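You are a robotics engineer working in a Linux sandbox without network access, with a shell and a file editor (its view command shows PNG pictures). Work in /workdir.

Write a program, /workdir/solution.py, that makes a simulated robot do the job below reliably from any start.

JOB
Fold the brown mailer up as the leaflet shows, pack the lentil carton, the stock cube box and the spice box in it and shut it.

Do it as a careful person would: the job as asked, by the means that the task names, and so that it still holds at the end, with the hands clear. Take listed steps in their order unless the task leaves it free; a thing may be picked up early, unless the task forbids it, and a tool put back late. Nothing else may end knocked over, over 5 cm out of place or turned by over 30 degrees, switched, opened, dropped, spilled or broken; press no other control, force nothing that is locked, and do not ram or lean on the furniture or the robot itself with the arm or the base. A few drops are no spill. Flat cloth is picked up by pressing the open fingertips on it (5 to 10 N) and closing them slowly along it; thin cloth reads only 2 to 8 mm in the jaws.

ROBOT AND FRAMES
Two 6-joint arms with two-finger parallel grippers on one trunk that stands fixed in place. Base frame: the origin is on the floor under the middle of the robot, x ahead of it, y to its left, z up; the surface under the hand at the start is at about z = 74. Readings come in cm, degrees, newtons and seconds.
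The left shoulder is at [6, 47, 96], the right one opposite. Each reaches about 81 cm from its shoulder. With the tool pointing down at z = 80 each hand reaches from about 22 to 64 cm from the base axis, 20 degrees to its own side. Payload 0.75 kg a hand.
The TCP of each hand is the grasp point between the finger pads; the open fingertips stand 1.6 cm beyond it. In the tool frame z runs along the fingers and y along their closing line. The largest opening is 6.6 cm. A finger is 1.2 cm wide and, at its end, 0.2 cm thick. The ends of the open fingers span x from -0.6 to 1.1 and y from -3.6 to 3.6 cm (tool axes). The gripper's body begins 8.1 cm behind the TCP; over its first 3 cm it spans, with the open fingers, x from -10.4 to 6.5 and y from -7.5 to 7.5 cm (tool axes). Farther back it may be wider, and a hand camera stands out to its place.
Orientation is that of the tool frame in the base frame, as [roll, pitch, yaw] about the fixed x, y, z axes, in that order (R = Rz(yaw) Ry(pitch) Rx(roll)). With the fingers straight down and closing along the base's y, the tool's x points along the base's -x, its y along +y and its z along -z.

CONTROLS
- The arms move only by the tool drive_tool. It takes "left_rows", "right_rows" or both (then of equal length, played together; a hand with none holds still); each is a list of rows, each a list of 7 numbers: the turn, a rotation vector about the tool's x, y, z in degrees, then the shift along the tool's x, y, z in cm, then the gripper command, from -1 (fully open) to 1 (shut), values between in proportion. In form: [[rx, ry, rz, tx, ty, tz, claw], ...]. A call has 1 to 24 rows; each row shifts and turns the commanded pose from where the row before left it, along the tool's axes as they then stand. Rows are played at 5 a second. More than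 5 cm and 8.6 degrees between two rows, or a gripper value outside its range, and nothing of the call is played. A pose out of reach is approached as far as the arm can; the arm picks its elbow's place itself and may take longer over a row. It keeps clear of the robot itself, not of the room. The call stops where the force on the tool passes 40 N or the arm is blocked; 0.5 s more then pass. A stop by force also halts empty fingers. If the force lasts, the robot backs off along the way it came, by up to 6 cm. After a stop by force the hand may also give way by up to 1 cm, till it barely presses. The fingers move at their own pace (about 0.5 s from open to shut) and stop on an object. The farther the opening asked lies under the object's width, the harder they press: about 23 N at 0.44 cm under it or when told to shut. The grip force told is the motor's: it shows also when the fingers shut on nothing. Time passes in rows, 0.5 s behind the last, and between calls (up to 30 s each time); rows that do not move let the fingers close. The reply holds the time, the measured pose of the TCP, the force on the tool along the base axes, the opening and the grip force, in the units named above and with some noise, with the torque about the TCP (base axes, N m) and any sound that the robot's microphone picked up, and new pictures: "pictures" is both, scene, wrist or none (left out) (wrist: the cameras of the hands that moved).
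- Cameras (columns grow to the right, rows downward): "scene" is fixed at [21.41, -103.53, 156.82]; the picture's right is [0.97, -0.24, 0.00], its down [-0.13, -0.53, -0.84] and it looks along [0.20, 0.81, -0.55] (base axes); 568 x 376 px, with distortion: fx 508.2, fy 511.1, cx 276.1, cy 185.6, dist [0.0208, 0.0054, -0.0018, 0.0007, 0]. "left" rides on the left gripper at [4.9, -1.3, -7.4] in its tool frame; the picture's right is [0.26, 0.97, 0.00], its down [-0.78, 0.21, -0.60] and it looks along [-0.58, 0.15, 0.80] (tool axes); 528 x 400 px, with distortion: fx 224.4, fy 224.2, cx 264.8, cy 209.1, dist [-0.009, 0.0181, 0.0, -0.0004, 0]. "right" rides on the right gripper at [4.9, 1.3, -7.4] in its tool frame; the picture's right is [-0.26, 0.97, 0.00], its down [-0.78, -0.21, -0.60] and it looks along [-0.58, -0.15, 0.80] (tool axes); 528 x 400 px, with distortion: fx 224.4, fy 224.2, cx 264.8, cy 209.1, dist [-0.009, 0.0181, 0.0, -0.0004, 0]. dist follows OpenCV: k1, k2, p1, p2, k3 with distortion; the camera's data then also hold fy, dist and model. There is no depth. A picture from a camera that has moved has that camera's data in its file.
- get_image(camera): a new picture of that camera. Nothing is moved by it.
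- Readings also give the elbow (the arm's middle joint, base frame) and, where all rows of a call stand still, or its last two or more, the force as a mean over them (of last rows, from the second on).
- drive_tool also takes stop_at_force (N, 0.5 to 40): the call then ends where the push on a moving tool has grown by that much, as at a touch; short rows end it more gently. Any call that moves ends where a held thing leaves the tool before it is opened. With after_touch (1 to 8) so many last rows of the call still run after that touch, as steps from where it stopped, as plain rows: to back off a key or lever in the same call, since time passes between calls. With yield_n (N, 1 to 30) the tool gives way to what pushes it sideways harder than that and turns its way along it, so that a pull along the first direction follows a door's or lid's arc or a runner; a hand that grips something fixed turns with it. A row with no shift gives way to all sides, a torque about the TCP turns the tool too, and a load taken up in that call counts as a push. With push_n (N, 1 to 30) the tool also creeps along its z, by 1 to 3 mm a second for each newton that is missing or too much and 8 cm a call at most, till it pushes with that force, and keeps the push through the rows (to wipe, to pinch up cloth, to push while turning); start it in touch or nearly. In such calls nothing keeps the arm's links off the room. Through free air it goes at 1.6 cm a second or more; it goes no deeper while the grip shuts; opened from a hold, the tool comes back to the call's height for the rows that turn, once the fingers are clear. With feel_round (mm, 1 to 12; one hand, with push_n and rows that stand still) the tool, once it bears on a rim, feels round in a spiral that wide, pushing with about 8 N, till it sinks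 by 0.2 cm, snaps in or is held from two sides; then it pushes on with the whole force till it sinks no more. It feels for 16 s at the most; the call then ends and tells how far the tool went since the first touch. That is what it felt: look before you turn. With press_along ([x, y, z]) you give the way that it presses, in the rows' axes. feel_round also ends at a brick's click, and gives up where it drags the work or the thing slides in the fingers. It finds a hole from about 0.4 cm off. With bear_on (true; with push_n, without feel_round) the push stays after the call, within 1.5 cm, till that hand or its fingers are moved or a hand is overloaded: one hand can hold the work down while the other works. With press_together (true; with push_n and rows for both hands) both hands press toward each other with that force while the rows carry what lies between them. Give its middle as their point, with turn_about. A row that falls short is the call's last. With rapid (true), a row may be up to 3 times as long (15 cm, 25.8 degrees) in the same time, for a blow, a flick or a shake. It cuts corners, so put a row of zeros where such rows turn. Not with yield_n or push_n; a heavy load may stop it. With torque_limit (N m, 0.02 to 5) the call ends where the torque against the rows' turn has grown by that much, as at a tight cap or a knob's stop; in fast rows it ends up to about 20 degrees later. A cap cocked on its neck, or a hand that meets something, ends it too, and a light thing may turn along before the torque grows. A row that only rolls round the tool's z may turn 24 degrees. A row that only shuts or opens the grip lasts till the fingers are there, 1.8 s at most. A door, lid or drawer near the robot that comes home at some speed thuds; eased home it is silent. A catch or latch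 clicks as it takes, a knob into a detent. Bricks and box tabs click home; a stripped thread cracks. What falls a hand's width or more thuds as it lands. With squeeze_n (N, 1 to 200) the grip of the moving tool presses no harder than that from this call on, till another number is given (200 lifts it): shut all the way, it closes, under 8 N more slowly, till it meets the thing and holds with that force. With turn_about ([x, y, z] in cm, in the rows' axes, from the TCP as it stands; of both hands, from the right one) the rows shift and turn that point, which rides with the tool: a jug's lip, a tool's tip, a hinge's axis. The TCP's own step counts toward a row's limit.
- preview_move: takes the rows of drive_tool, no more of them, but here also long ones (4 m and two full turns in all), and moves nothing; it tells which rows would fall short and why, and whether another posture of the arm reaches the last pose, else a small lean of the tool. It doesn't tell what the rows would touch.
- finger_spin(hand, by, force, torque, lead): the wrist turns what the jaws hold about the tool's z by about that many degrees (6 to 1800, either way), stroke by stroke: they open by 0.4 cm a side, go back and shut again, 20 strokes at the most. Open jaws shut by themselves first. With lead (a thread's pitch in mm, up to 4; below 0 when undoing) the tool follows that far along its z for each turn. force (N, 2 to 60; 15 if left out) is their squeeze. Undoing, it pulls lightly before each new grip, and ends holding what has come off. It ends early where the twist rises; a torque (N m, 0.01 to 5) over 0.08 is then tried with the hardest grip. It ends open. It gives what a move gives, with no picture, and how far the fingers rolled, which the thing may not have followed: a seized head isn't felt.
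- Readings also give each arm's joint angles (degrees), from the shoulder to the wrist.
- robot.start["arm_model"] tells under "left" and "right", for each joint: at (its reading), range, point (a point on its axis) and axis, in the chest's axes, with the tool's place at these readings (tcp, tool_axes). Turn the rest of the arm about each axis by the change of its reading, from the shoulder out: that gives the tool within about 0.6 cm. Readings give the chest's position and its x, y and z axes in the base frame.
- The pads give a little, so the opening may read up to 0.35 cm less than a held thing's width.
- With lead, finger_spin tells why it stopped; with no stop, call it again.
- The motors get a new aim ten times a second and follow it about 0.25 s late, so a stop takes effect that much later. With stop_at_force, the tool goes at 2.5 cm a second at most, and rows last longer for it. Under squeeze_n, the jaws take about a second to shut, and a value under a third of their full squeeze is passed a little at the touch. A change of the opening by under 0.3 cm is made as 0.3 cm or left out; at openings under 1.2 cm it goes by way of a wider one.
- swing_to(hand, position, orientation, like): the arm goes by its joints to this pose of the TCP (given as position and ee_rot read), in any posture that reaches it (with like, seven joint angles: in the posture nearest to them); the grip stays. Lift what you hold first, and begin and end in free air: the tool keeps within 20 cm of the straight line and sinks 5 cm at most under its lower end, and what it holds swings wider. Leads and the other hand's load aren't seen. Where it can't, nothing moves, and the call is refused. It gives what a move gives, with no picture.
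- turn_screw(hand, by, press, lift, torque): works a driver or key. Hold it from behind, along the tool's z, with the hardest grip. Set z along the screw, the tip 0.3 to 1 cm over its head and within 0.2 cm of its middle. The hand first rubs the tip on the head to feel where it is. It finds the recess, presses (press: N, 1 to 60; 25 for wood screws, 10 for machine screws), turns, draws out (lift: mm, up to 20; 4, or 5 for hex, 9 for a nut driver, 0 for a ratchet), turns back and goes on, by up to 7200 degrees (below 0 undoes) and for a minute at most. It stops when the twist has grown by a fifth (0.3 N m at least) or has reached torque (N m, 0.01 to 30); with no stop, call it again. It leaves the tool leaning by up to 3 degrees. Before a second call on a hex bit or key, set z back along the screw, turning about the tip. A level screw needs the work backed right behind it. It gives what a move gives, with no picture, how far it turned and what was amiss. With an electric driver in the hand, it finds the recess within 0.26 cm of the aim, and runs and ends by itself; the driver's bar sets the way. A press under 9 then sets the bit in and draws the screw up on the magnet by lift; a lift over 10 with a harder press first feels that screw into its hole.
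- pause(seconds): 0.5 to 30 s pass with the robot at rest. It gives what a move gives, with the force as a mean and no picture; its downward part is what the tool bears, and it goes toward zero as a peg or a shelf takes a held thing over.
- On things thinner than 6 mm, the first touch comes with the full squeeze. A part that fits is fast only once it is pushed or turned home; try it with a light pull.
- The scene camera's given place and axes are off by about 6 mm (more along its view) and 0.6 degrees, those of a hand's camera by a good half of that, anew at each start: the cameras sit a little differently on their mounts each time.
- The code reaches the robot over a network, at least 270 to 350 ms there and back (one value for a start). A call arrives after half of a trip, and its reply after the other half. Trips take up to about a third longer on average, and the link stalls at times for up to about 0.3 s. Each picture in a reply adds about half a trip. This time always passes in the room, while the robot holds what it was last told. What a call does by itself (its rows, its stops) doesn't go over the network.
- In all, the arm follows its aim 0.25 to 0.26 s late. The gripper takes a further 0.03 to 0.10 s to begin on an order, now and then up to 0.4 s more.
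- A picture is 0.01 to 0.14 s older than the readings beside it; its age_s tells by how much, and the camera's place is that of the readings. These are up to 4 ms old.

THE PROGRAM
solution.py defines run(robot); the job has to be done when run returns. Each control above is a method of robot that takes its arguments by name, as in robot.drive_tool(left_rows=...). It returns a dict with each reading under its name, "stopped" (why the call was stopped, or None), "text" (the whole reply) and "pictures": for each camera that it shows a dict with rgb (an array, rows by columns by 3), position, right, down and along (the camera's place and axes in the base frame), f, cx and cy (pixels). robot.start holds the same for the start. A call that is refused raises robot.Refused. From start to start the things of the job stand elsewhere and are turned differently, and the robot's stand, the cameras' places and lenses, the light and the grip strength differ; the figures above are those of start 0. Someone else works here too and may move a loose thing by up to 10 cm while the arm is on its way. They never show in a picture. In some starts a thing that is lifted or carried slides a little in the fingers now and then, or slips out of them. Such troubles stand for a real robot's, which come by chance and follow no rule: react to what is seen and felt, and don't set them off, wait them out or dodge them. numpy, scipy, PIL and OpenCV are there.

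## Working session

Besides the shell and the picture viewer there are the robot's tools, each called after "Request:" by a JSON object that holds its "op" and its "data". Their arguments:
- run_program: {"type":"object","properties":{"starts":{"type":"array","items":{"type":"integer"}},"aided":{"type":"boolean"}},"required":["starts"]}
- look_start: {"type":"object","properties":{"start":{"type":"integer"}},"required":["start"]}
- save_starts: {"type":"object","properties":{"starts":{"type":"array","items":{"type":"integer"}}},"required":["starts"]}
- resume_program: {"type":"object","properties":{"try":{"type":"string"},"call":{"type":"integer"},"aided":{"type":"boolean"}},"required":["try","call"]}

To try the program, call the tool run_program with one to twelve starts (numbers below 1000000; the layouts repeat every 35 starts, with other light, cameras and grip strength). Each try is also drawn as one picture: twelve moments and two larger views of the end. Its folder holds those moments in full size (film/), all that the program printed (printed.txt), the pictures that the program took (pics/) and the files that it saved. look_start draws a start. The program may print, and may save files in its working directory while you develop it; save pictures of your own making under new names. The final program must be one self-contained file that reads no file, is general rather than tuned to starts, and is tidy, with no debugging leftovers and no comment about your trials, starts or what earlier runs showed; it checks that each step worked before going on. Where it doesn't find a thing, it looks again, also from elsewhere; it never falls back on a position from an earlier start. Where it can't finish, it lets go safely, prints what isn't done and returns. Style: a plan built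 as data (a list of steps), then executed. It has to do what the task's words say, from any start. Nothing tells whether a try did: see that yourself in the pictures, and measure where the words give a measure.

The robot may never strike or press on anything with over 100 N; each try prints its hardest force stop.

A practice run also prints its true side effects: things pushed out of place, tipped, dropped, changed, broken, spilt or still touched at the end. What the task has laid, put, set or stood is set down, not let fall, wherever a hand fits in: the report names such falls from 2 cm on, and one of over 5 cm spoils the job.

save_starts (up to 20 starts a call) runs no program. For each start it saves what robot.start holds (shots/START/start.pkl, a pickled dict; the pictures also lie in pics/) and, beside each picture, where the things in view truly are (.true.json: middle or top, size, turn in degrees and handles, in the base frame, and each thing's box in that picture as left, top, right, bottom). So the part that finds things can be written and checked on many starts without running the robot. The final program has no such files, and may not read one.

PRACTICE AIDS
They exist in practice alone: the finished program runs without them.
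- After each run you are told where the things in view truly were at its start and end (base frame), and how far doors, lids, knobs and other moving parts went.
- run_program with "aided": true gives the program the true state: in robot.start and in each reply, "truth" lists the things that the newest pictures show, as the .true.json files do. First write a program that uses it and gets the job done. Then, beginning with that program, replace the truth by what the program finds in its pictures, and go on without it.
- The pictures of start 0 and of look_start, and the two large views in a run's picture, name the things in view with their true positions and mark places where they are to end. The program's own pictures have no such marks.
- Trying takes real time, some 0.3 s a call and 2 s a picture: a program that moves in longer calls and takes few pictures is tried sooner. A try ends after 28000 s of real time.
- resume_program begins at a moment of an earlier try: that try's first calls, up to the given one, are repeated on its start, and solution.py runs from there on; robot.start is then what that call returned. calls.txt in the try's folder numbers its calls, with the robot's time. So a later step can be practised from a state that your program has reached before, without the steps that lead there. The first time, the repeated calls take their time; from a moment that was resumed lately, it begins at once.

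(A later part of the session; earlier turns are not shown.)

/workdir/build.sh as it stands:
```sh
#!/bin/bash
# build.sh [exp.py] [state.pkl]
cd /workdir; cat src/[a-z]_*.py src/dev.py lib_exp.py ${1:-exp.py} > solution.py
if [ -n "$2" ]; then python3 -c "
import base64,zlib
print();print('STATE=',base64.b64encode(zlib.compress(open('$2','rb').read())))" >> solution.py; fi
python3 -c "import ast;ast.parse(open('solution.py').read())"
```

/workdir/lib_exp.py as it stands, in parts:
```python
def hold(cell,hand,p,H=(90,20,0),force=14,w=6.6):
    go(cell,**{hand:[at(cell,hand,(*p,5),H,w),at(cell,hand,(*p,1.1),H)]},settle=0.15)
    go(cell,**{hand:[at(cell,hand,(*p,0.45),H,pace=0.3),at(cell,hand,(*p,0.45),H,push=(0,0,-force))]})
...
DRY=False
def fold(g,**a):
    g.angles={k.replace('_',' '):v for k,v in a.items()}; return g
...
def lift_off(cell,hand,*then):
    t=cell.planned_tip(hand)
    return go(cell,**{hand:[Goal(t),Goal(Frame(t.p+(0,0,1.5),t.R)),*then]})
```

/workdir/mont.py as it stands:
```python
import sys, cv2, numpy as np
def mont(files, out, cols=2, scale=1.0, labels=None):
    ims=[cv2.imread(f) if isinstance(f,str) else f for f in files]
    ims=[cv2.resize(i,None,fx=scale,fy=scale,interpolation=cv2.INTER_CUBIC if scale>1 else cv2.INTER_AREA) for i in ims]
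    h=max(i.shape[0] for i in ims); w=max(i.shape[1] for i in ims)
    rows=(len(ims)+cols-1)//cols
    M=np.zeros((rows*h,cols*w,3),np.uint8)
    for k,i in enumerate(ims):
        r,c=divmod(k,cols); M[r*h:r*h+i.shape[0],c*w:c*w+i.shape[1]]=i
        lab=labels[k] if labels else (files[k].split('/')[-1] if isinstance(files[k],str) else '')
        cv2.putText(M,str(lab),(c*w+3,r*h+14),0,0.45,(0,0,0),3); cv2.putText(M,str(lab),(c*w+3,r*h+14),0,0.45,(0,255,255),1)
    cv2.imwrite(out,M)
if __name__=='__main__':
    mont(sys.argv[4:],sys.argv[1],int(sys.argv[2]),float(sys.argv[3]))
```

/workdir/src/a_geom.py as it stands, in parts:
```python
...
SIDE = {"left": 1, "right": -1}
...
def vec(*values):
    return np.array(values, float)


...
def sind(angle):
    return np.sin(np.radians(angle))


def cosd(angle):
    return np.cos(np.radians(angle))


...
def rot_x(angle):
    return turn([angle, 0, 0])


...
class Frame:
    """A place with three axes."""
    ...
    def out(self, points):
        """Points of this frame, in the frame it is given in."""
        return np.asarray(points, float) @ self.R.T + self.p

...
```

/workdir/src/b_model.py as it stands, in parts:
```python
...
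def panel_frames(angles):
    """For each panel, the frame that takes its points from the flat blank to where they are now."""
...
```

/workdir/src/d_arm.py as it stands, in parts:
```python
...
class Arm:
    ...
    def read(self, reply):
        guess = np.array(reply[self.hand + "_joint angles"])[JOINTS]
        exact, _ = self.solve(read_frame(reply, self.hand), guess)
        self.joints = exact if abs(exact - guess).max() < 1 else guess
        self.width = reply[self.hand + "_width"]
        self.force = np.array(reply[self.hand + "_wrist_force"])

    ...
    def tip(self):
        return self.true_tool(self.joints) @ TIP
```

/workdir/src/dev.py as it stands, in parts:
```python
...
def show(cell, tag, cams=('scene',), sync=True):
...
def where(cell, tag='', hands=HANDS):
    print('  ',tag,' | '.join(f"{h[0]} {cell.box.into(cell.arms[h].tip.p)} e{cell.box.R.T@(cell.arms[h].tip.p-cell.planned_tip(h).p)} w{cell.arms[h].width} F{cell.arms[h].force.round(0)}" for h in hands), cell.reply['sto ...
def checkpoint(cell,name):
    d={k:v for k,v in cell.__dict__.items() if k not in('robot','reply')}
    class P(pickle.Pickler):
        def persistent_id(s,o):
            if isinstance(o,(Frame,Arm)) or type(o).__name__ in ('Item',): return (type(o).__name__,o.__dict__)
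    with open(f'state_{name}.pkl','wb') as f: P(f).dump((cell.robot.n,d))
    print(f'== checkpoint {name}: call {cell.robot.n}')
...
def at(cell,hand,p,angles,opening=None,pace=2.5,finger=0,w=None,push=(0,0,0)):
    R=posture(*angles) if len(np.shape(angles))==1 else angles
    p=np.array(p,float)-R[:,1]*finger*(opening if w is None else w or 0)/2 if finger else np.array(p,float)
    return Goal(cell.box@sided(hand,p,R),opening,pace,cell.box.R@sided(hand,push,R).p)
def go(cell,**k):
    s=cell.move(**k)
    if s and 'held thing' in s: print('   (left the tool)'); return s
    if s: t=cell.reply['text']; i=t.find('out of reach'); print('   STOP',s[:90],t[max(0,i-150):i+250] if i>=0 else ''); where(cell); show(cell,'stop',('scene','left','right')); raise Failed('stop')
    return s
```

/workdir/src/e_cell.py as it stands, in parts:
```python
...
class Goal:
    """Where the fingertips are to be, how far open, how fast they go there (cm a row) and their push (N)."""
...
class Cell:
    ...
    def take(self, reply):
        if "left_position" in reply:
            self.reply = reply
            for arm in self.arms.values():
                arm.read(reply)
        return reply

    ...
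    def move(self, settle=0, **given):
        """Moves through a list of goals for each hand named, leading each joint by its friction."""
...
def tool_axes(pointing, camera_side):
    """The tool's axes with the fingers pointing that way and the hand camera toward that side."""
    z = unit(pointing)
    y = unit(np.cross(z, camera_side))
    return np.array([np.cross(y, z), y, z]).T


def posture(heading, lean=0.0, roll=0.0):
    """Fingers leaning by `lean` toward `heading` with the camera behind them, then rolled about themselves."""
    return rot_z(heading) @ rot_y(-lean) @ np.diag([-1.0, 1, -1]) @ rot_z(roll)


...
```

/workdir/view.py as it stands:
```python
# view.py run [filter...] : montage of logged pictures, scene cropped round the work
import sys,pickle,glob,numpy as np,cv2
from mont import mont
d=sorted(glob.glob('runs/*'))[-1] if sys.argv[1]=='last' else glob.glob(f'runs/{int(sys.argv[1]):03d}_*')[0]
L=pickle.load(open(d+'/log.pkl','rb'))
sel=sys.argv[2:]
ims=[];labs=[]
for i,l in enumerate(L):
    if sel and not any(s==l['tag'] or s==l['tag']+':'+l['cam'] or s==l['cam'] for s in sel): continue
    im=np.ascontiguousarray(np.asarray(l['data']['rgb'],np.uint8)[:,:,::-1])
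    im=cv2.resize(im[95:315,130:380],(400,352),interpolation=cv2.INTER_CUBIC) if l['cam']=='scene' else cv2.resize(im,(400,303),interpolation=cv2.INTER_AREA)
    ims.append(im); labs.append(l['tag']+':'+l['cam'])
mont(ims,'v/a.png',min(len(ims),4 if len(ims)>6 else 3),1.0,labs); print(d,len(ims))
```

```bash
cd /workdir; python3 view.py last
```

```text
runs/031_start14 6
```

View /workdir/v/a.png

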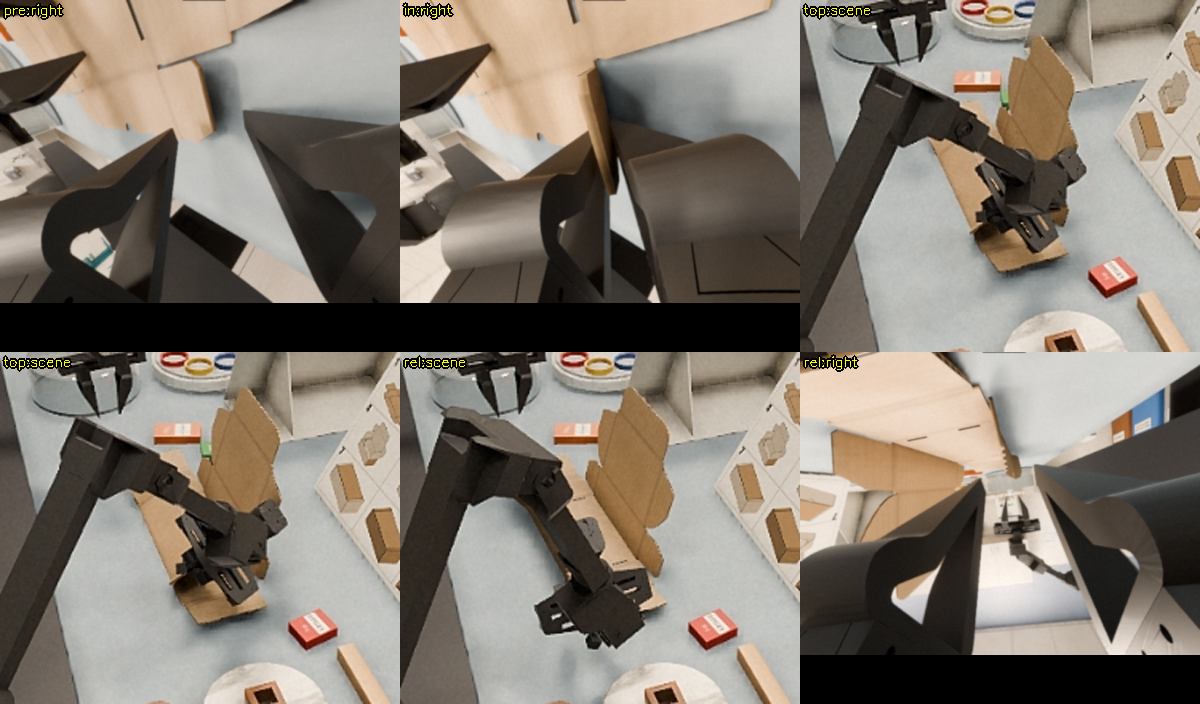

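```bash
cd /workdir; cat >> lib_exp.py <<'E'
OTHER={'left':'right','right':'left'}
def ear_in(cell,hand,wall,top=140,dwell=2,u=2.6,r=4.0):
    sg=1 if wall=='back' else -1; ear=f'right {wall} ear'; W=cell.angles[wall]
    head=lambda a:np.interp(a,(0,90,140),(100,90,72) if sg>0 else (85,90,100))
    def G(a,off=0.3,r=r,**k):
        p=panel_frames({wall:W,ear:a})[ear].out((sg*(5.9+u),-9.5-r,-off))
        return fold(at(cell,hand,p,(head(a),45,0),0,**k),**{f'{hand} {wall} ear':a})
    m=lambda *g,**k:go(cell,**{hand:list(g)},**k)
    a0=cell.angles.get(f'{hand} {wall} ear',-10)
    g=G(a0,1.6,r+3); m(Goal(Frame(g.tip.p+(0,0,6),g.tip.R),0),g,G(a0,1.3),*[G(a,pace=1.0) for a in np.linspace(a0,top,9)])
    if dwell and not DRY: cell.take(cell.robot.pause(seconds=dwell)); show(cell,'ear',('scene',hand),False)
    m(*[G(a,pace=1.5) for a in np.linspace(top,60,5)[1:]],fold(G(55,1.5),**{f'{hand} {wall} ear':70}),at(cell,hand,(sg*3,-17,9),(90,45,0)))
    show(cell,'eared',('scene',hand))
def roll_pose(b,f,r):
    fr=panel_frames({'right outer':b,'right top':f/2,'right inner':f/2})
    return fr['right inner'].out((0,-16.32-r,0)),fr['right outer']
E
cat > exp.py <<'E'
def experiment(cell):
    L=lambda *a,**k:at(cell,'left',*a,**k); R=lambda *a,**k:at(cell,'right',*a,**k)
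    cell.angles.update(back=75,front=80)
    for hand in ('right','left'):
        o=OTHER[hand]
        go(cell,**{o:[at(cell,o,(-1,-8,11),(90,15,0))],hand:[at(cell,hand,(0,-21,12),(90,45,0))]})
        hold(cell,o,(-0.5,-4),(90,20,0),w=3.6,force=12)
        for wall in ('back','front'): ear_in(cell,hand,wall)
        lift_off(cell,o,at(cell,o,(-1,-6,9),(90,15,0)),at(cell,o,(-1,-20,12),(90,15,0)))
    show(cell,'all',('scene','left','right'))
    checkpoint(cell,'ears')
E
./build.sh exp.py runs/031_start14/state_front.pkl; python3 dry.py v | cut -c1-170
```

```text
  dry l 7 j [ 43  27  91  15  53 -48] tip [-1.  8. 11.] 
  dry r 7 j [  18   24  107   59   57 -115] tip [ -0. -21.  12.] 
  dry l 5 j [ 45  42  88  24  39 -55] tip [-0.5  4.   1.1] 
  dry l 7 j [ 45  42  88  24  38 -56] tip [-0.5  4.   0.4] l.rail-left wing:1.0@2
  dry r 27 j [  37   42   93   77   31 -106] tip [ 3.8 -6.7  3.4] l.rail-left wing:1.0@0 r.shank-right back ear:0.7@5 r.stalk-right wing:0.5@3 r.rail-right wing:-0.0@12
  dry r 10 j [  22   33   97   60   55 -113] tip [  3. -17.   9.] l.rail-left wing:1.0@1 r.rail-right wing:0.1@1 r.shank-right back ear:0.9@4
  dry r 27 j [  37   42   94   66   49 -118] tip [-3.5 -6.7  3.2] l.rail-left wing:1.0@0 r.shank-right front ear:0.8@6
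  dry r 8 j [  25   26  112   66   50 -120] tip [ -3. -17.   9.] l.rail-left wing:1.0@1 r.shank-right front ear:0.9@4
  dry l 14 j [ 31  13 112  19  49 -63] tip [-1. 20. 12.] l.rail-left wing:1.0@1
  dry l 5 j [  15   13  125   69   48 -120] tip [ 0. 21. 12.] 
  dry r 5 j [ 45  36  76  14  63 -57] tip [-1. -8. 11.] 
  dry r 5 j [ 46  49  73  21  50 -62] tip [-0.5 -4.   1.1] 
  dry r 7 j [ 46  50  73  22  49 -63] tip [-0.5 -4.   0.4] r.rail-right wing:1.0@2
  dry l 27 j [  36   35  108  104   23 -124] tip [3.8 6.7 3.4] r.rail-right wing:1.0@0 l.shank-left back ear:0.8@6 l.stalk-left wing:0.9@3 l.rail-left wing:-0.0@12
  dry l 10 j [  19   24  116   72   45 -120] tip [ 3. 17.  9.] l.rail-left wing:0.1@1 r.rail-right wing:1.0@1 l.shank-left back ear:0.9@4
  dry l 27 j [  36   35  109   82   40 -126] tip [-3.5  6.7  3.2] r.rail-right wing:1.0@0 l.shank-left front ear:0.7@5
  dry l 8 j [  24   17  128   81   40 -127] tip [-3. 17.  9.] r.rail-right wing:1.0@1 l.shank-left front ear:0.9@4
  dry r 14 j [ 33  23  96  17  58 -72] tip [ -1. -20.  12.] r.rail-right wing:1.0@1
dry ok
```

```bash
cd /workdir; sed -i 's|(head(a),45,0)|(head(a),54,0)|; s|(100,90,72)|(100,88,70)|' lib_exp.py; sed -i 's|hold(cell,o,(-0.5,-4)|hold(cell,o,(-1.5,-4)|' exp.py;./build.sh exp.py runs/031_start14/state_front.pkl; python3 dry.py q | cut -c1-170
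```

```text
  dry r 27 j [  36   43   99  105   35 -133] tip [ 3.8 -6.7  3.4] r.shank-right back ear:0.7@4
  dry r 27 j [  34   45   96   78   55 -131] tip [-3.5 -6.7  3.2] r.shank-right front ear:0.7@5
  dry l 27 j [  35   37  113  132   32 -152] tip [3.8 6.7 3.4] l.shank-left back ear:0.7@5
  dry l 27 j [  33   38  111   95   47 -141] tip [-3.5  6.7  3.2] l.shank-left front ear:0.7@4
dry ok
```

Request:
{"op": "resume_program", "data": {"try": "runs/031_start14", "call": 235, "aided": true}}

```text
start 14: the program ran to its end; ended at 479 s after 53 calls; force stops 0; side effects: none; picture: runs/032_start14/film.png
truly, at the start (base frame, cm): brown mailer middle [30.8, -5.0, 74.1], turned -89.0 degrees; lentil carton middle [47.6, 31.2, 74.9], turned -108.0 degrees; brown mailer inside top [31.2, -5.0, 74.3], turned -89.0 degrees; stock cube box middle [53.2, 22.5, 74.9], turned -101.0 degrees; spice box middle [52.0, -25.6, 74.9], turned -78.0 degrees; brown mailer left inner wall middle [30.5, 14.2, 74.1], turned to 0.0 degrees (shut 90.0, open 0.0); brown mailer left wall top middle [30.5, 11.0, 74.1], turned to 0.0 degrees (shut 90.0, open 0.0); brown mailer back wall middle [39.6, -4.8, 74.1], turned to -0.0 degrees (shut 90.0, open 0.0); brown mailer right outer wall middle [31.1, -17.7, 74.1], turned to -0.0 degrees (shut 90.0, open 0.0); brown mailer left outer wall middle [30.6, 7.8, 74.1], turned to -0.0 degrees (shut 90.0, open 0.0); brown mailer right back ear middle [39.7, -16.9, 74.1], turned to 0.0 degrees (shut 90.0, open 0.0); brown mailer left back ear middle [39.3, 7.3, 74.1], turned to 0.0 degrees (shut 90.0, open 0.0); brown mailer right wall top middle [31.1, -21.0, 74.1], turned to 0.0 degrees (shut 90.0, open 0.0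); brown mailer front wall middle [22.1, -5.1, 74.1], turned to 0.0 degrees (shut 90.0, open 0.0); brown mailer right front ear middle [22.4, -17.2, 74.1], turned to -0.0 degrees (shut 90.0, open 0.0); brown mailer left front ear middle [21.9, 7.0, 74.1], turned to -0.0 degrees (shut 90.0, open 0.0)
truly, at the end (base frame, cm): brown mailer middle [40.9, 1.6, 74.1], turned -85.0 degrees; lentil carton middle [47.6, 31.2, 74.9], turned -108.0 degrees; brown mailer inside top [41.3, 1.7, 74.3], turned -85.0 degrees; spice box middle [52.0, -25.6, 74.9], turned -78.0 degrees; brown mailer left inner wall middle [39.2, 20.7, 74.8], turned to 13.4 degrees (shut 90.0, open 0.0); brown mailer left front ear middle [36.1, 11.3, 77.4], turned to 78.5 degrees (shut 90.0, open 0.0); brown mailer left wall top middle [39.5, 17.6, 74.2], turned to 0.6 degrees (shut 90.0, open 0.0); brown mailer left outer wall middle [39.8, 14.4, 74.2], turned to 0.0 degrees (shut 90.0, open 0.0); brown mailer right inner wall middle [42.5, -17.4, 74.9], turned to 13.9 degrees (shut 90.0, open 0.0); brown mailer left back ear middle [44.2, 12.1, 77.5], turned to 76.7 degrees (shut 90.0, open 0.0); brown mailer right wall top middle [42.3, -14.3, 74.2], turned to 0.6 degrees (shut 90.0, open 0.0); brown mailer right front ear middle [37.8, -8.7, 77.4], turned to 78.5 degrees (shut 90.0, open 0.0); brown mailer right lid wing middle [50.8, -8.4, 85.4], turned to -1.2 degrees (shut 90.0, open 0.0); brown mailer left lid wing middle [48.8, 13.2, 85.4], turned to 0.3 degrees (shut 90.0, open 0.0); brown mailer right outer wall middle [42.0, -11.1, 74.2], turned to 0.1 degrees (shut 90.0, open 0.0); brown mailer right back ear middle [45.9, -8.1, 77.5], turned to 75.3 degrees (shut 90.0, open 0.0)
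truly, parts that move: brown mailer left inner wall turns from 90 (shut) to 0 (open) degrees: 0 at the start, 0 to 13.5 on the way, 13.4 at the end; brown mailer left wall top turns from 90 (shut) to 0 (open) degrees: 0 at the start, 0 to 0.8 on the way, 0.6 at the end; brown mailer back wall turns from 90 (shut) to 0 (open) degrees: -0 at the start, -0 to 80.2 on the way, 74.9 at the end; brown mailer right outer wall turns from 90 (shut) to 0 (open) degrees: -0 at the start, -0 to 3.5 on the way, 0.1 at the end; brown mailer left outer wall turns from 90 (shut) to 0 (open) degrees: -0 at the start, -0 to 0.4 on the way, 0 at the end; brown mailer right back ear turns from 90 (shut) to 0 (open) degrees: 0 at the start, -13.8 to 133.5 on the way, 75.3 at the end; brown mailer left back ear turns from 90 (shut) to 0 (open) degrees: 0 at the start, -5.2 to 135.1 on the way, 76.7 at the end; brown mailer right wall top turns from 90 (shut) to 0 (open) degrees: 0 at the start, 0 to 0.7 on the way, 0.6 at the end
[ear] [40.4, 1.3, 74.1] 5.1 F=84 B=74 Lfe=-15 Lbe=-5 Rfe=-7 Rbe=133 Rw=-1
[eared] [40.4, 1.3, 74.1] 5.1 F=84 B=74 Lfe=-15 Lbe=-5 Rbe=76 Ri=14 Rw=-1
[ear] [40.5, 1.3, 74.1] 5.1 F=79 B=74 Lfe=-15 Lbe=-5 Rfe=138 Rbe=76 Ri=14
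[eared] [40.5, 1.3, 74.1] 5.1 F=79 B=74 Lfe=-15 Lbe=-5 Rfe=79 Rbe=76 Ri=14
[ear] [40.9, 1.8, 74.1] 5.1 F=79 B=75 Lfe=-15 Lbe=135 Li=13 Rfe=79 Rbe=75
[eared] [40.9, 1.8, 74.1] 5.1 F=79 B=75 Lfe=-15 Lbe=77 Li=13 Rfe=79 Rbe=75
[ear] [40.9, 1.7, 74.1] 5.1 F=79 B=75 Lfe=138 Lbe=77 Li=13 Rfe=78 Rbe=75 Ri=14
[eared] [40.9, 1.8, 74.1] 5.1 F=79 B=75 Lfe=79 Lbe=77 Li=13 Rfe=78 Rbe=75 Ri=14
[all] [40.9, 1.6, 74.1] 5.1 F=79 Lfe=78 Lbe=77 Li=13 Rfe=78 Rbe=75 Ri=14 Rw=-1
== checkpoint ears: call 288
```

```bash
cd /workdir; cat >> lib_exp.py <<'E'
def roll(cell,hand,x=-1.2,r=4.25,back=8,stops=()):
    def G(b,f,lam=None,w=None,hA=None,push=(0,0,0),**k):
        fr=panel_frames({'right outer':b,'right top':f/2,'right inner':f/2})
        P=fr['right inner'].out((x,-16.32-r,-0.1))
        if b+f<63: P=fr['right inner'].out((x,-21.97,0))+(0,0.64,-1.25); P[2]=max(P[2],0.5)
        if hA:
            d=P-fr['right outer'].out((x,-9.82-hA,0.2)); w=np.linalg.norm(d); lam=np.degrees(np.arctan2(d[2],d[1]))
        R=tool_axes((np.tan(np.radians(back))*cosd(lam),sind(lam),-cosd(lam)),(1,0,0)); fi=np.sign(R[:,1]@(0,cosd(lam),sind(lam)))
        return fold(at(cell,hand,P,R,w,finger=fi,push=push,**k),**{f'{hand} outer':b,f'{hand} top':f/2,f'{hand} inner':f/2,f'{hand} front ear':max(78,b),f'{hand} back ear':max(78,b)})
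    m=lambda *g,**k:go(cell,**{hand:list(g)},**k)
    def S(t):
        if not DRY and t in stops: where(cell,t); show(cell,t,('scene',hand),False)
    g=G(0,14,50,0); out=cell.box.R@vec(0,SIDE[hand]*1.8,0)
    m(Goal(Frame(g.tip.p+out+(0,0,6),g.tip.R),0),Goal(Frame(g.tip.p+out+(0,0,1),g.tip.R))); m(Goal(Frame(g.tip.p+out,g.tip.R),pace=0.4),settle=0.15)
    m(G(0,14,50,0,pace=0.5)); S('under')
    m(*[G(*a,pace=0.8) for a in ((10,24,50,0),(22,34,50,0),(35,42,52,2.5),(50,48,55,5))]); S('half')
    m(*[G(*a,pace=0.8) for a in ((62,60,56,6),)],G(75,72,hA=3.6,pace=0.8),G(90,85,hA=4.0,push=(0,4,0),pace=0.8)); S('up')
    m(G(90,100,hA=4.6,push=(0,3,0),pace=0.6),G(90,120,0,4.3,push=(0,2,0),pace=0.6),G(90,140,0,3.3,pace=0.6)); S('over')
    m(G(90,155,0,2.5,pace=0.4),G(90,165,0,1.8,pace=0.4)); S('near')
    g=G(90,178,0,1.1,pace=0.3); m(g); m(Goal(g.tip,0),squeeze_n=200); S('shut')
E
cat > exp.py <<'E'
def experiment(cell):
    L=lambda *a,**k:at(cell,'left',*a,**k); R=lambda *a,**k:at(cell,'right',*a,**k)
    cell.angles.update(back=76)
    go(cell,right=[R((-1,-8,11),(90,15,90))],left=[L((-1,-22,12),(90,45,90))])
    hold(cell,'right',(-1.5,-4),(90,20,90),w=0,force=14)
    roll(cell,'left',stops=('under','half','up','over','near','shut'))
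    checkpoint(cell,'side1')
E
./build.sh exp.py runs/032_start14/state_ears.pkl; python3 dry.py v | cut -c1-200
```

```text
  dry l 13 j [ 14  13 126  69  48 -32] tip [-1. 22. 12.] 
  dry r 13 j [43 37 75 14 63 32] tip [-1. -8. 11.] 
  dry r 5 j [46 48 74 22 49 27] tip [-1.5 -4.   1.1] r.stalk-flap:0.8@0 r.stalk-right wing:-0.1@1 r.stalk-lid:-0.1@2
  dry r 8 j [46 49 74 22 49 26] tip [-1.5 -4.   0.4] r.stalk-lid:-0.1@1 r.stalk-right wing:0.0@0
FAILED the left hand cannot reach [38.5 24.3 82.2]
```

```bash
cd /workdir; python3 - <<'E'
s=open('lib_exp.py').read()
s=s.replace("R=tool_axes((np.tan(np.radians(back))*cosd(lam),sind(lam),-cosd(lam)),(1,0,0)); fi","R=side(lam,back); fi").replace("back=8,","back=22,")
s+="def side(lam,back=22): return rot_x(lam)@tool_axes((sind(back),0,-cosd(back)),(-1,0,0))\n"
open('lib_exp.py','w').write(s)
E
cat > exp.py <<'E'
def experiment(cell):
    L=lambda *a,**k:at(cell,'left',*a,**k); R=lambda *a,**k:at(cell,'right',*a,**k)
    cell.angles.update(back=76)
    go(cell,right=[R((-1,-8,11),side(15))],left=[L((-1,-22,12),side(45))])
    hold(cell,'right',(-0.5,-4.5),side(18),w=0,force=14)
    roll(cell,'left',stops=('under','half','up','over','near','shut'))
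    checkpoint(cell,'side1')
E
./build.sh exp.py runs/032_start14/state_ears.pkl; python3 dry.py v | cut -c1-200
```

```text
  dry l 14 j [ 22   6 141 115  28 -69] tip [-1. 22. 12.] 
  dry r 14 j [ 50  28  93 -10  37  55] tip [-1. -8. 11.] 
  dry r 5 j [ 52  42  89 -12  24  61] tip [-0.5 -4.5  1.1] 
  dry r 8 j [ 52  43  89 -13  24  61] tip [-0.5 -4.5  0.4] r.rail-right front ear:0.8@2 r.cam-front:0.7@2
  dry l 5 j [  17   32  142  141   50 -102] tip [-1.2 23.   1.5] r.rail-right front ear:0.8@0 r.cam-front:0.7@0 l.rail-table:0.9@2
  dry l 3 j [  17   34  141  142   51 -104] tip [-1.2 23.   0.5] l.rail-table:-0.1@1 r.rail-right front ear:0.8@0 r.cam-front:0.7@0
  dry l 4 j [  21   35  139  145   50 -103] tip [-1.2 21.2  0.5] l.shank-left inner:0.9@1 l.rail-table:-0.1@1 r.rail-right front ear:0.8@1 r.cam-front:0.7@1
  dry l 15 j [ 31  24 136 146  42 -91] tip [-1.2 14.8  7.5] l.shank-left inner:0.8@1 r.rail-right front ear:0.8@1 r.cam-front:0.7@1
  dry l 15 j [ 47  27 115 158   2 -97] tip [-1.2  7.5  5.6] r.rail-right front ear:0.8@1 r.cam-front:0.7@1
  dry l 12 j [  55   37   92  154  -41 -100] tip [-1.2  7.9  3.1] l.shank-left outer:0.6@3 r.rail-right front ear:0.8@1 r.cam-front:0.7@1 hands:-0.9@2
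  dry l 5 j [ 54  38  94 153 -39 -99] tip [-1.2  8.7  2. ] l.shank-left outer:0.7@1 r.rail-right front ear:0.8@1 r.cam-front:0.7@1 hands:-0.7@1
  dry l 3 j [ 54  37  96 152 -38 -98] tip [-1.2  9.3  1.7] l.shank-left outer:0.8@1 r.rail-right front ear:0.8@1 r.cam-front:0.7@1 hands:0.2@1
  dry l 1 j [ 54  37  96 152 -38 -98] tip [-1.2  9.3  1.7] l.shank-left front ear:0.6@1 r.rail-right front ear:0.8@1 r.cam-front:0.7@1 hands:0.2@1
dry ok
```

```bash
cd /workdir; python3 - <<'E'
s=open('lib_exp.py').read()
s=s[:s.index('def roll(cell')]+'''def side(lam): return posture(90,lam,np.interp(lam,(22,30,37,45,50),(-90,-75,-58,-35,-20)))
def roll(cell,hand,x=-1.2,r=4.25,stops=()):
    def G(b,f,lam=None,w=None,hA=None,push=(0,0,0),**k):
        fr=panel_frames({'right outer':b,'right top':f/2,'right inner':f/2})
        P=fr['right inner'].out((x,-16.32-r,-0.1))
        if b+f<63: P=fr['right inner'].out((x,-21.97,0))+(0,0.64,-1.25); P[2]=max(P[2],0.5)
        if hA:
            d=P-fr['right outer'].out((x,-9.82-hA,0.2)); w=np.linalg.norm(d); lam=np.degrees(np.arctan2(d[2],d[1]))
        R=side(lam); c=R[:,1]@(0,cosd(lam),sind(lam))
        if DRY and hA: sys.stdout.write(f'{lam:.0f} {w:.1f} {w/abs(c):.1f}; ')
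        return fold(at(cell,hand,P,R,min(6.6,w/abs(c)),finger=np.sign(c),push=push,**k),**{f'{hand} outer':b,f'{hand} top':f/2,f'{hand} inner':f/2,f'{hand} front ear':max(78,b),f'{hand} back ear':max(78,b)})
    m=lambda *g,**k:go(cell,**{hand:list(g)},**k)
    def S(t):
        if not DRY and t in stops: where(cell,t); show(cell,t,('scene',hand),False)
    g=G(0,14,50,0); out=cell.box.R@vec(0,SIDE[hand]*1.8,0)
    m(Goal(Frame(g.tip.p+out+(0,0,6),g.tip.R),0),Goal(Frame(g.tip.p+out+(0,0,1),g.tip.R))); m(Goal(Frame(g.tip.p+out,g.tip.R),pace=0.4),settle=0.15)
    m(G(0,14,50,0,pace=0.5)); S('under')
    m(*[G(*a,pace=0.8) for a in ((10,24,50,0),(22,34,50,0),(35,42,47,0),(50,50,43,1.5))]); S('half')
    m(G(65,64,39,4.5,pace=0.8),G(80,78,hA=4.6,pace=0.8),G(90,90,hA=4.2,push=(0,4,0),pace=0.8)); S('up')
    m(G(90,105,15,4.4,push=(0,3,0),pace=0.6),G(90,120,12,4.1,push=(0,2,0),pace=0.6),G(90,140,8,3.2,pace=0.6)); S('over')
    m(G(90,155,4,2.5,pace=0.4),G(90,165,2,1.8,pace=0.4)); S('near')
    g=G(90,178,0,1.1,pace=0.3); m(g); m(Goal(g.tip,0),squeeze_n=200); S('shut')
import sys
'''
open('lib_exp.py','w').write(s)
E
sed -i 's/(-0.5,-4.5),side(18)/(-1.8,-4.5),side(18)/' exp.py
./build.sh exp.py runs/032_start14/state_ears.pkl; python3 dry.py v | cut -c1-200
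```

```text
  dry l 13 j [  14   12  126   70   48 -156] tip [-1. 22. 12.] 
  dry r 13 j [  44   35   77   14   62 -148] tip [-1. -8. 11.] 
  dry r 5 j [  47   47   77   19   49 -151] tip [-1.8 -4.5  1.1] 
  dry r 8 j [  47   48   77   20   48 -151] tip [-1.8 -4.5  0.4] 
  dry l 5 j [  10   33  128   92   49 -175] tip [-1.2 23.   1.5] 
  dry l 3 j [  10   35  127   93   49 -176] tip [-1.2 23.   0.5] l.cam-table:0.7@1
  dry l 4 j [  14   35  126   96   48 -176] tip [-1.2 21.2  0.5] l.cam-table:0.7@1
  dry l 17 j [  28   20  120   76   38 -157] tip [-2.1 13.8  9. ] 
43 5.3 8.0; 27 5.2 5.3;   dry l 19 j [  41   31  101   37   35 -152] tip [-1.6  7.4  5.5] 
  dry l 8 j [  45   39   87    9   50 -133] tip [-1.2  7.8  2.9] l.shank-left outer:0.7@3
  dry l 5 j [  46   41   84    4   56 -129] tip [-1.2  8.7  2. ] l.shank-left outer:0.7@2 hands:0.4@2
  dry l 3 j [  46   42   83    3   57 -128] tip [-1.2  9.3  1.7] l.shank-left outer:0.8@1 hands:0.7@1
  dry l 1 j [  46   42   83    3   57 -128] tip [-1.2  9.3  1.7] l.shank-left inner:0.7@1 hands:0.7@1
dry ok
```

```bash
cd /workdir; sed -i 's/(-90,-75,-58,-35,-20)/(-90,-75,-55,-25,0)/; s/G(80,78,hA=4.6,pace=0.8)/G(78,80,34,5.6,pace=0.8)/' lib_exp.py; ./build.sh exp.py runs/032_start14/state_ears.pkl; python3 dry.py q | cut -c1-200
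```

```text
27 5.2 5.3;   dry l 8 j [  45   39   87    9   50 -133] tip [-1.2  7.8  2.9] l.shank-left outer:0.7@3
  dry l 5 j [  46   41   84    4   56 -129] tip [-1.2  8.7  2. ] l.shank-left outer:0.7@2 hands:0.4@2
  dry l 3 j [  46   42   83    3   57 -128] tip [-1.2  9.3  1.7] l.shank-left outer:0.8@1 hands:0.7@1
  dry l 1 j [  46   42   83    3   57 -128] tip [-1.2  9.3  1.7] l.shank-left inner:0.7@1 hands:0.7@1
dry ok
```

Request:
{"op": "resume_program", "data": {"try": "runs/032_start14", "call": 288, "aided": true}}

```text
start 14: the program ran to its end; ended at 499 s after 15 calls; force stops 1, the hardest at 40 N; side effects: soup box is still touched; picture: runs/033_start14/film.png
truly, at the start (base frame, cm): brown mailer middle [30.8, -5.0, 74.1], turned -89.0 degrees; lentil carton middle [47.6, 31.2, 74.9], turned -108.0 degrees; brown mailer inside top [31.2, -5.0, 74.3], turned -89.0 degrees; stock cube box middle [53.2, 22.5, 74.9], turned -101.0 degrees; spice box middle [52.0, -25.6, 74.9], turned -78.0 degrees; brown mailer left inner wall middle [30.5, 14.2, 74.1], turned to 0.0 degrees (shut 90.0, open 0.0); brown mailer left wall top middle [30.5, 11.0, 74.1], turned to 0.0 degrees (shut 90.0, open 0.0); brown mailer back wall middle [39.6, -4.8, 74.1], turned to -0.0 degrees (shut 90.0, open 0.0); brown mailer right outer wall middle [31.1, -17.7, 74.1], turned to -0.0 degrees (shut 90.0, open 0.0); brown mailer left outer wall middle [30.6, 7.8, 74.1], turned to -0.0 degrees (shut 90.0, open 0.0); brown mailer right back ear middle [39.7, -16.9, 74.1], turned to 0.0 degrees (shut 90.0, open 0.0); brown mailer left back ear middle [39.3, 7.3, 74.1], turned to 0.0 degrees (shut 90.0, open 0.0); brown mailer right wall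 top middle [31.1, -21.0, 74.1], turned to 0.0 degrees (shut 90.0, open 0.0); brown mailer front wall middle [22.1, -5.1, 74.1], turned to 0.0 degrees (shut 90.0, open 0.0); brown mailer right front ear middle [22.4, -17.2, 74.1], turned to -0.0 degrees (shut 90.0, open 0.0); brown mailer left front ear middle [21.9, 7.0, 74.1], turned to -0.0 degrees (shut 90.0, open 0.0)
truly, at the end (base frame, cm): brown mailer middle [41.0, 1.9, 74.1], turned -85.0 degrees; lentil carton middle [47.6, 31.2, 74.9], turned -108.0 degrees; brown mailer inside top [41.4, 1.9, 74.3], turned -85.0 degrees; stock cube box middle [53.3, 22.6, 74.9], turned -102.0 degrees; spice box middle [52.0, -25.6, 74.9], turned -78.0 degrees; brown mailer left inner wall middle [39.4, 20.9, 74.9], turned to 13.4 degrees (shut 90.0, open 0.0); brown mailer right front ear middle [37.9, -8.4, 77.4], turned to 78.4 degrees (shut 90.0, open 0.0); brown mailer front wall middle [34.5, 1.4, 77.0], turned to 79.1 degrees (shut 90.0, open 0.0); brown mailer right outer wall middle [42.0, -10.8, 74.2], turned to 0.1 degrees (shut 90.0, open 0.0); brown mailer left wall top middle [39.6, 17.8, 74.2], turned to 0.6 degrees (shut 90.0, open 0.0); brown mailer right back ear middle [46.0, -7.9, 77.5], turned to 75.2 degrees (shut 90.0, open 0.0); brown mailer back wall middle [47.6, 2.5, 77.0], turned to 75.1 degrees (shut 90.0, open 0.0); brown mailer right wall top middle [42.3, -14.0, 74.2], turned to 0.6 degrees (shut 90.0, open 0.0); brown mailer left outer wall middle [39.9, 14.6, 74.2], turned to 0.1 degrees (shut 90.0, open 0.0); brown mailer right inner wall middle [42.6, -17.1, 74.9], turned to 13.9 degrees (shut 90.0, open 0.0); brown mailer left front ear middle [36.2, 11.6, 77.4], turned to 77.8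 degrees (shut 90.0, open 0.0)
truly, parts that move: brown mailer left inner wall turns from 90 (shut) to 0 (open) degrees: 0 at the start, 0 to 13.4 on the way, 13.4 at the end; brown mailer left wall top turns from 90 (shut) to 0 (open) degrees: 0 at the start, 0 to 0.6 on the way, 0.6 at the end; brown mailer back wall turns from 90 (shut) to 0 (open) degrees: -0 at the start, -0 to 75.1 on the way, 75.1 at the end; brown mailer right outer wall turns from 90 (shut) to 0 (open) degrees: -0 at the start, -0 to 0.6 on the way, 0.1 at the end; brown mailer left outer wall turns from 90 (shut) to 0 (open) degrees: -0 at the start, -0 to 0.1 on the way, 0.1 at the end; brown mailer right back ear turns from 90 (shut) to 0 (open) degrees: 0 at the start, -9.9 to 132.7 on the way, 75.2 at the end; brown mailer left back ear turns from 90 (shut) to 0 (open) degrees: 0 at the start, -5.2 to 135.8 on the way, 77.2 at the end; brown mailer right wall top turns from 90 (shut) to 0 (open) degrees: 0 at the start, 0 to 0.7 on the way, 0.6 at the end
   STOP stopped in row 4 (left hand): the force on the tool passed its limit at 40 N (the readings 
    l [-1.  22.9  0.5] e[0. 0. 0.] w0.0 F[ 2. -1. -1.] | r [-2.1 -4.7  0.4] e[0. 0. 0.] w0.0 F[-3. -4.  2.] stopped in row 4 (left hand): the force on the tool passed its limit at 40 N (the readings are from after the stop); the commanded pose is now the measured one
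[stop] [41.0, 1.9, 74.1] 4.7 F=79 B=75 Lfe=78 Lbe=77 Li=13 Rfe=78 Rbe=75 Ri=14
['e "solution.py", line 934, in experiment', 'File "solution.py", line 922, in roll', 'ile "solution.py", line 917, in <lambda>', 'File "solution.py", line 814, in go', '<run_path>.Failed: stop']
```

```bash
cd /workdir; tail -16 runs/033_start14/calls.txt | tr '\n' ';'; python3 view.py last
```

```text
288 478.1 s get_image;289 481.7 s drive_tool;290 483.5 s drive_tool;291 484.5 s drive_tool;292 485.5 s drive_tool;293 486.5 s drive_tool;294 487.5 s drive_tool;295 488.5 s drive_tool;296 490.9 s drive_tool;297 492.9 s drive_tool;298 494.3 s drive_tool;299 495.4 s drive_tool;300 497.1 s drive_tool;301 497.4 s get_image;302 497.9 s get_image;303 498.3 s get_image;runs/033_start14 3
```

View /workdir/v/a.png

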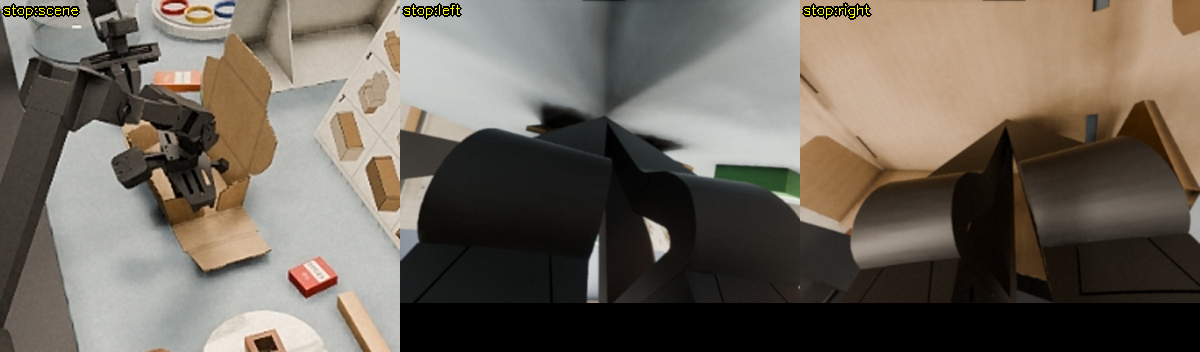

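```bash
cd /workdir; cat > exp.py <<'E'
def experiment(cell):
    L=lambda *a,**k:at(cell,'left',*a,**k); R=lambda *a,**k:at(cell,'right',*a,**k)
    cell.angles.update(back=76)
    go(cell,right=[R((-1,-8,11),side(15))],left=[L((-1,-22,12),side(45))])
    hold(cell,'right',(-1.8,-4.5),side(18),w=0,force=14)
    go(cell,left=[L((-1.2,-23,6),side(50),0),L((-1.2,-23,1.5),side(50))]); where(cell)
    go(cell,left=[L((-1.2,-23,0.5),side(50),pace=0.4)],settle=0.15); where(cell); print(cell.reply['left_moment'],cell.arms['left'].joints)
    for y in (22.5,22,21.6,21.2):
        s=cell.move(left=[L((-1.2,-y,0.5),side(50),pace=0.4)]); where(cell); print(cell.reply['left_moment'],cell.arms['left'].joints)
        if s: print(cell.reply['text']); break
E
./build.sh exp.py runs/032_start14/state_ears.pkl
```

```text
(no output)
```

Request:
{"op": "resume_program", "data": {"try": "runs/032_start14", "call": 288, "aided": true}}

```text
start 14: the program ran to its end; ended at 503 s after 18 calls; force stops 1, the hardest at 40 N; side effects: soup box is still touched; picture: runs/034_start14/film.png
truly, at the start (base frame, cm): brown mailer middle [30.8, -5.0, 74.1], turned -89.0 degrees; lentil carton middle [47.6, 31.2, 74.9], turned -108.0 degrees; brown mailer inside top [31.2, -5.0, 74.3], turned -89.0 degrees; stock cube box middle [53.2, 22.5, 74.9], turned -101.0 degrees; spice box middle [52.0, -25.6, 74.9], turned -78.0 degrees; brown mailer left inner wall middle [30.5, 14.2, 74.1], turned to 0.0 degrees (shut 90.0, open 0.0); brown mailer left wall top middle [30.5, 11.0, 74.1], turned to 0.0 degrees (shut 90.0, open 0.0); brown mailer back wall middle [39.6, -4.8, 74.1], turned to -0.0 degrees (shut 90.0, open 0.0); brown mailer right outer wall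 middle [31.1, -17.7, 74.1], turned to -0.0 degrees (shut 90.0, open 0.0); brown mailer left outer wall middle [30.6, 7.8, 74.1], turned to -0.0 degrees (shut 90.0, open 0.0); brown mailer right back ear middle [39.7, -16.9, 74.1], turned to 0.0 degrees (shut 90.0, open 0.0); brown mailer left back ear middle [39.3, 7.3, 74.1], turned to 0.0 degrees (shut 90.0, open 0.0); brown mailer right wall top middle [31.1, -21.0, 74.1], turned to 0.0 degrees (shut 90.0, open 0.0); brown mailer front wall middle [22.1, -5.1, 74.1], turned to 0.0 degrees (shut 90.0, open 0.0); brown mailer right front ear middle [22.4, -17.2, 74.1], turned to -0.0 degrees (shut 90.0, open 0.0); brown mailer left front ear middle [21.9, 7.0, 74.1], turned to -0.0 degrees (shut 90.0, open 0.0)
truly, at the end (base frame, cm): brown mailer middle [41.0, 2.1, 74.1], turned -85.0 degrees; lentil carton middle [47.6, 31.2, 74.9], turned -108.0 degrees; brown mailer inside top [41.4, 2.1, 74.3], turned -85.0 degrees; spice box middle [52.0, -25.6, 74.9], turned -78.0 degrees; brown mailer left inner wall middle [39.5, 21.1, 74.8], turned to 13.4 degrees (shut 90.0, open 0.0); brown mailer right front ear middle [38.0, -8.2, 77.4], turned to 78.4 degrees (shut 90.0, open 0.0); brown mailer front wall middle [34.6, 1.5, 77.0], turned to 79.1 degrees (shut 90.0, open 0.0); brown mailer right outer wall middle [42.1, -10.7, 74.2], turned to 0.1 degrees (shut 90.0, open 0.0); brown mailer left wall top middle [39.7, 18.0, 74.2], turned to 0.6 degrees (shut 90.0, open 0.0); brown mailer right back ear middle [46.0, -7.7, 77.5], turned to 75.2 degrees (shut 90.0, open 0.0); brown mailer back wall middle [47.7, 2.6, 77.0], turned to 75.0 degrees (shut 90.0, open 0.0); brown mailer right wall top middle [42.3, -13.9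, 74.2], turned to 0.6 degrees (shut 90.0, open 0.0); brown mailer left outer wall middle [40.0, 14.8, 74.2], turned to 0.0 degrees (shut 90.0, open 0.0); brown mailer right inner wall middle [42.6, -17.0, 74.9], turned to 13.9 degrees (shut 90.0, open 0.0); brown mailer left front ear middle [36.3, 11.7, 77.4], turned to 77.8 degrees (shut 90.0, open 0.0); brown mailer left back ear middle [44.4, 12.4, 77.5], turned to 77.2 degrees (shut 90.0, open 0.0)
truly, parts that move: brown mailer left inner wall turns from 90 (shut) to 0 (open) degrees: 0 at the start, 0 to 13.4 on the way, 13.4 at the end; brown mailer left wall top turns from 90 (shut) to 0 (open) degrees: 0 at the start, 0 to 0.6 on the way, 0.6 at the end; brown mailer back wall turns from 90 (shut) to 0 (open) degrees: -0 at the start, -0 to 75 on the way, 75 at the end; brown mailer right outer wall turns from 90 (shut) to 0 (open) degrees: -0 at the start, -0 to 0.1 on the way, 0.1 at the end; brown mailer left outer wall turns from 90 (shut) to 0 (open) degrees: -0 at the start, -0 to -0 on the way, 0 at the end; brown mailer right back ear turns from 90 (shut) to 0 (open) degrees: 0 at the start, 0 to 75.3 on the way, 75.2 at the end; brown mailer left back ear turns from 90 (shut) to 0 (open) degrees: 0 at the start, 0 to 77.2 on the way, 77.2 at the end; brown mailer right wall top turns from 90 (shut) to 0 (open) degrees: 0 at the start, 0 to 0.6 on the way, 0.6 at the end
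    l [-1.6 23.1  0.9] e[-0.4  0.1 -0.6] w0.0 F[-4.  1.  3.] | r [-1.6 -4.6  0.4] e[ 0.2 -0.1 -0. ] w0.0 F[-4. -6. 20.] 
    l [-1.1 23.2  0.5] e[0.1 0.2 0. ] w0.0 F[-6.  7. 15.] | r [-1.5 -4.6  0.4] e[ 0.3 -0.1 -0.1] w0.0 F[-2. -4. 19.] 
[-0.12, 0.06, -0.16] [  10.1   34.8  127.3   93.    49.  -156.3]
    l [-1.1 23.2  0.5] e[0.1 0.7 0. ] w0.0 F[-11.  13.  22.] | r [-1.5 -4.6  0.4] e[ 0.3 -0.1 -0.1] w0.0 F[-2. -4. 19.] 
[0.0, 0.16, -0.21] [  10.1   34.8  127.2   92.9   49.  -155.8]
    l [-1.1 23.2  0.5] e[ 0.1  1.2 -0. ] w0.0 F[-19.  18.  30.] | r [-1.5 -4.6  0.4] e[ 0.3 -0.1 -0.1] w0.0 F[-2. -3. 19.] 
[0.3, 0.22, -0.17] [  10.    34.9  127.2   93.    49.  -155.2]
    l [-1.  23.1  0.5] e[0. 0. 0.] w0.0 F[ 3. -0.  1.] | r [-1.6 -4.5  0.4] e[0. 0. 0.] w0.0 F[-4. -4.  4.] stopped in row 1 (left hand): the force on the tool passed its limit at 40 N (the readings are from after the stop); the commanded pose is now the measured one
[0.1, 0.01, 0.08] [  10.1   35.   127.    93.2   49.2 -155.2]
time_s: 503.0
left_position: [39.0, 25.8, 76.5]
left_ee_rot: [-177.5, 52.5, 100.9]
left_wrist_force: [2.6, -0.4, 1.0]
left_moment: [0.1, 0.01, 0.08]
left_width: 0.0
left_gripper_force: 26.0
left_joint angles: [10.2, 34.9, 0.0, 127.1, 93.3, 49.1, -155.3]
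left_elbow: [27.68, 43.11, 117.22]
right_position: [39.65, -4.34, 75.64]
right_ee_rot: [-163.3, 3.1, 6.1]
right_wrist_force: [-3.6, -3.5, 3.9]
right_moment: [0.13, -0.12, -0.09]
right_width: 0.0
right_gripper_force: 26.0
right_joint angles: [46.4, 48.2, 0.0, 75.9, 19.6, 48.9, -151.4]
right_elbow: [24.22, -27.9, 111.59]
left joints allow a turn about the tool's z of: [20.0, -330.0]
chest position: [-0.01, -0.01, 96.01]
chest axes: [[1.0, -0.0001, 0.0002], [0.0001, 1.0, 0.0001], [-0.0002, -0.0001, 1.0]]
stops so far: 1, the hardest at 40 N
stopped in row 1 (left hand): the force on the tool passed its limit at 40 N (the readings are from after the stop); the commanded pose is now the measured one
```

```bash
cd /workdir; python3 - <<'E'
s=open('lib_exp.py').read()
a=s.index("    g=G(0,14,50,0); out="); b=s.index("    m(G(65,64")
s=s[:a]+'''    R=posture(90,55,90); f=np.sign(-R[2,1])
    A=lambda y,z,**k:at(cell,hand,(0,y,z),R,5,finger=f,**k)
    def Q(b,f,r=3.6,**k):
        P=panel_frames({'right outer':b,'right top':f/2,'right inner':f/2})['right inner'].out((0,-16.32-r,-0.1))
        return fold(A(P[1],P[2],**k),**{f'{hand} outer':b,f'{hand} top':f/2,f'{hand} inner':f/2})
    m(A(-23.5,7),A(-23.5,1.8)); m(A(-23,0.75,pace=0.4),settle=0.15)
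    m(A(-20.0,0.75,pace=0.6)); S('under')
    m(*[Q(*a,pace=1) for a in ((10,28),(22,35),(35,43),(55,55))]); S('lift')
    m(Q(35,45),fold(A(-22,5.5),**{f'{hand} outer':22,f'{hand} top':12,f'{hand} inner':24}),A(-23,7)); S('rest')
    g=G(22,36,48,0); out=cell.box.R@vec(0,SIDE[hand]*3.5,0)
    m(Goal(Frame(g.tip.p+out,g.tip.R),0)); m(*[G(*a,pace=0.8) for a in ((22,36,48,0),(35,42,47,0),(50,50,43,1.5))]); S('half')
'''+s[b:]
open('lib_exp.py','w').write(s)
E
cat > exp.py <<'E'
def experiment(cell):
    L=lambda *a,**k:at(cell,'left',*a,**k); R=lambda *a,**k:at(cell,'right',*a,**k)
    cell.angles.update(back=76)
    go(cell,right=[R((-1,-8,11),side(15))],left=[L((-1,-22,12),(90,45,90))])
    hold(cell,'right',(-1.8,-4.5),side(18),w=0,force=14)
    roll(cell,'left',stops=('under','lift','rest','half','up','over','near','shut'))
    checkpoint(cell,'side1')
E
./build.sh exp.py runs/032_start14/state_ears.pkl; python3 dry.py v | cut -c1-200
```

```text
  dry l 13 j [ 14  13 126  69  48 -32] tip [-1. 22. 12.] 
  dry r 13 j [  44   35   77   14   62 -148] tip [-1. -8. 11.] 
  dry r 5 j [  47   47   77   19   49 -151] tip [-1.8 -4.5  1.1] 
  dry r 8 j [  47   48   77   20   48 -151] tip [-1.8 -4.5  0.4] 
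  dry l 5 j [  9  33 125  91  54 -63] tip [-0.  22.1  3.8] 
  dry l 3 j [ 10  35 124  93  54 -64] tip [ 0.  21.6  2.8] 
  dry l 6 j [ 15  36 122  96  52 -63] tip [-0.  18.6  2.8] l.shank-left inner:0.7@1
  dry l 14 j [ 26  25 115  90  46 -39] tip [-0.  10.8 11.1] 
  dry l 6 j [ 10  24 126  85  55 -52] tip [-0.  21.6  9. ] 
  dry l 15 j [  14   23  128   84   47 -150] tip [-1.2 21.7  6.2] 
  dry l 14 j [  29   20  121   76   38 -149] tip [-2.4 13.8  9. ] 
27 5.2 5.3;   dry l 13 j [  41   31  101   37   35 -152] tip [-1.6  7.4  5.5] 
  dry l 8 j [  45   39   87    9   50 -133] tip [-1.2  7.8  2.9] l.shank-left outer:0.7@3
  dry l 5 j [  46   41   84    4   56 -129] tip [-1.2  8.7  2. ] l.shank-left outer:0.7@2 hands:0.4@2
  dry l 3 j [  46   42   83    3   57 -128] tip [-1.2  9.3  1.7] l.shank-left outer:0.8@1 hands:0.7@1
  dry l 1 j [  46   42   83    3   57 -128] tip [-1.2  9.3  1.7] l.shank-left inner:0.7@1 hands:0.7@1
dry ok
```

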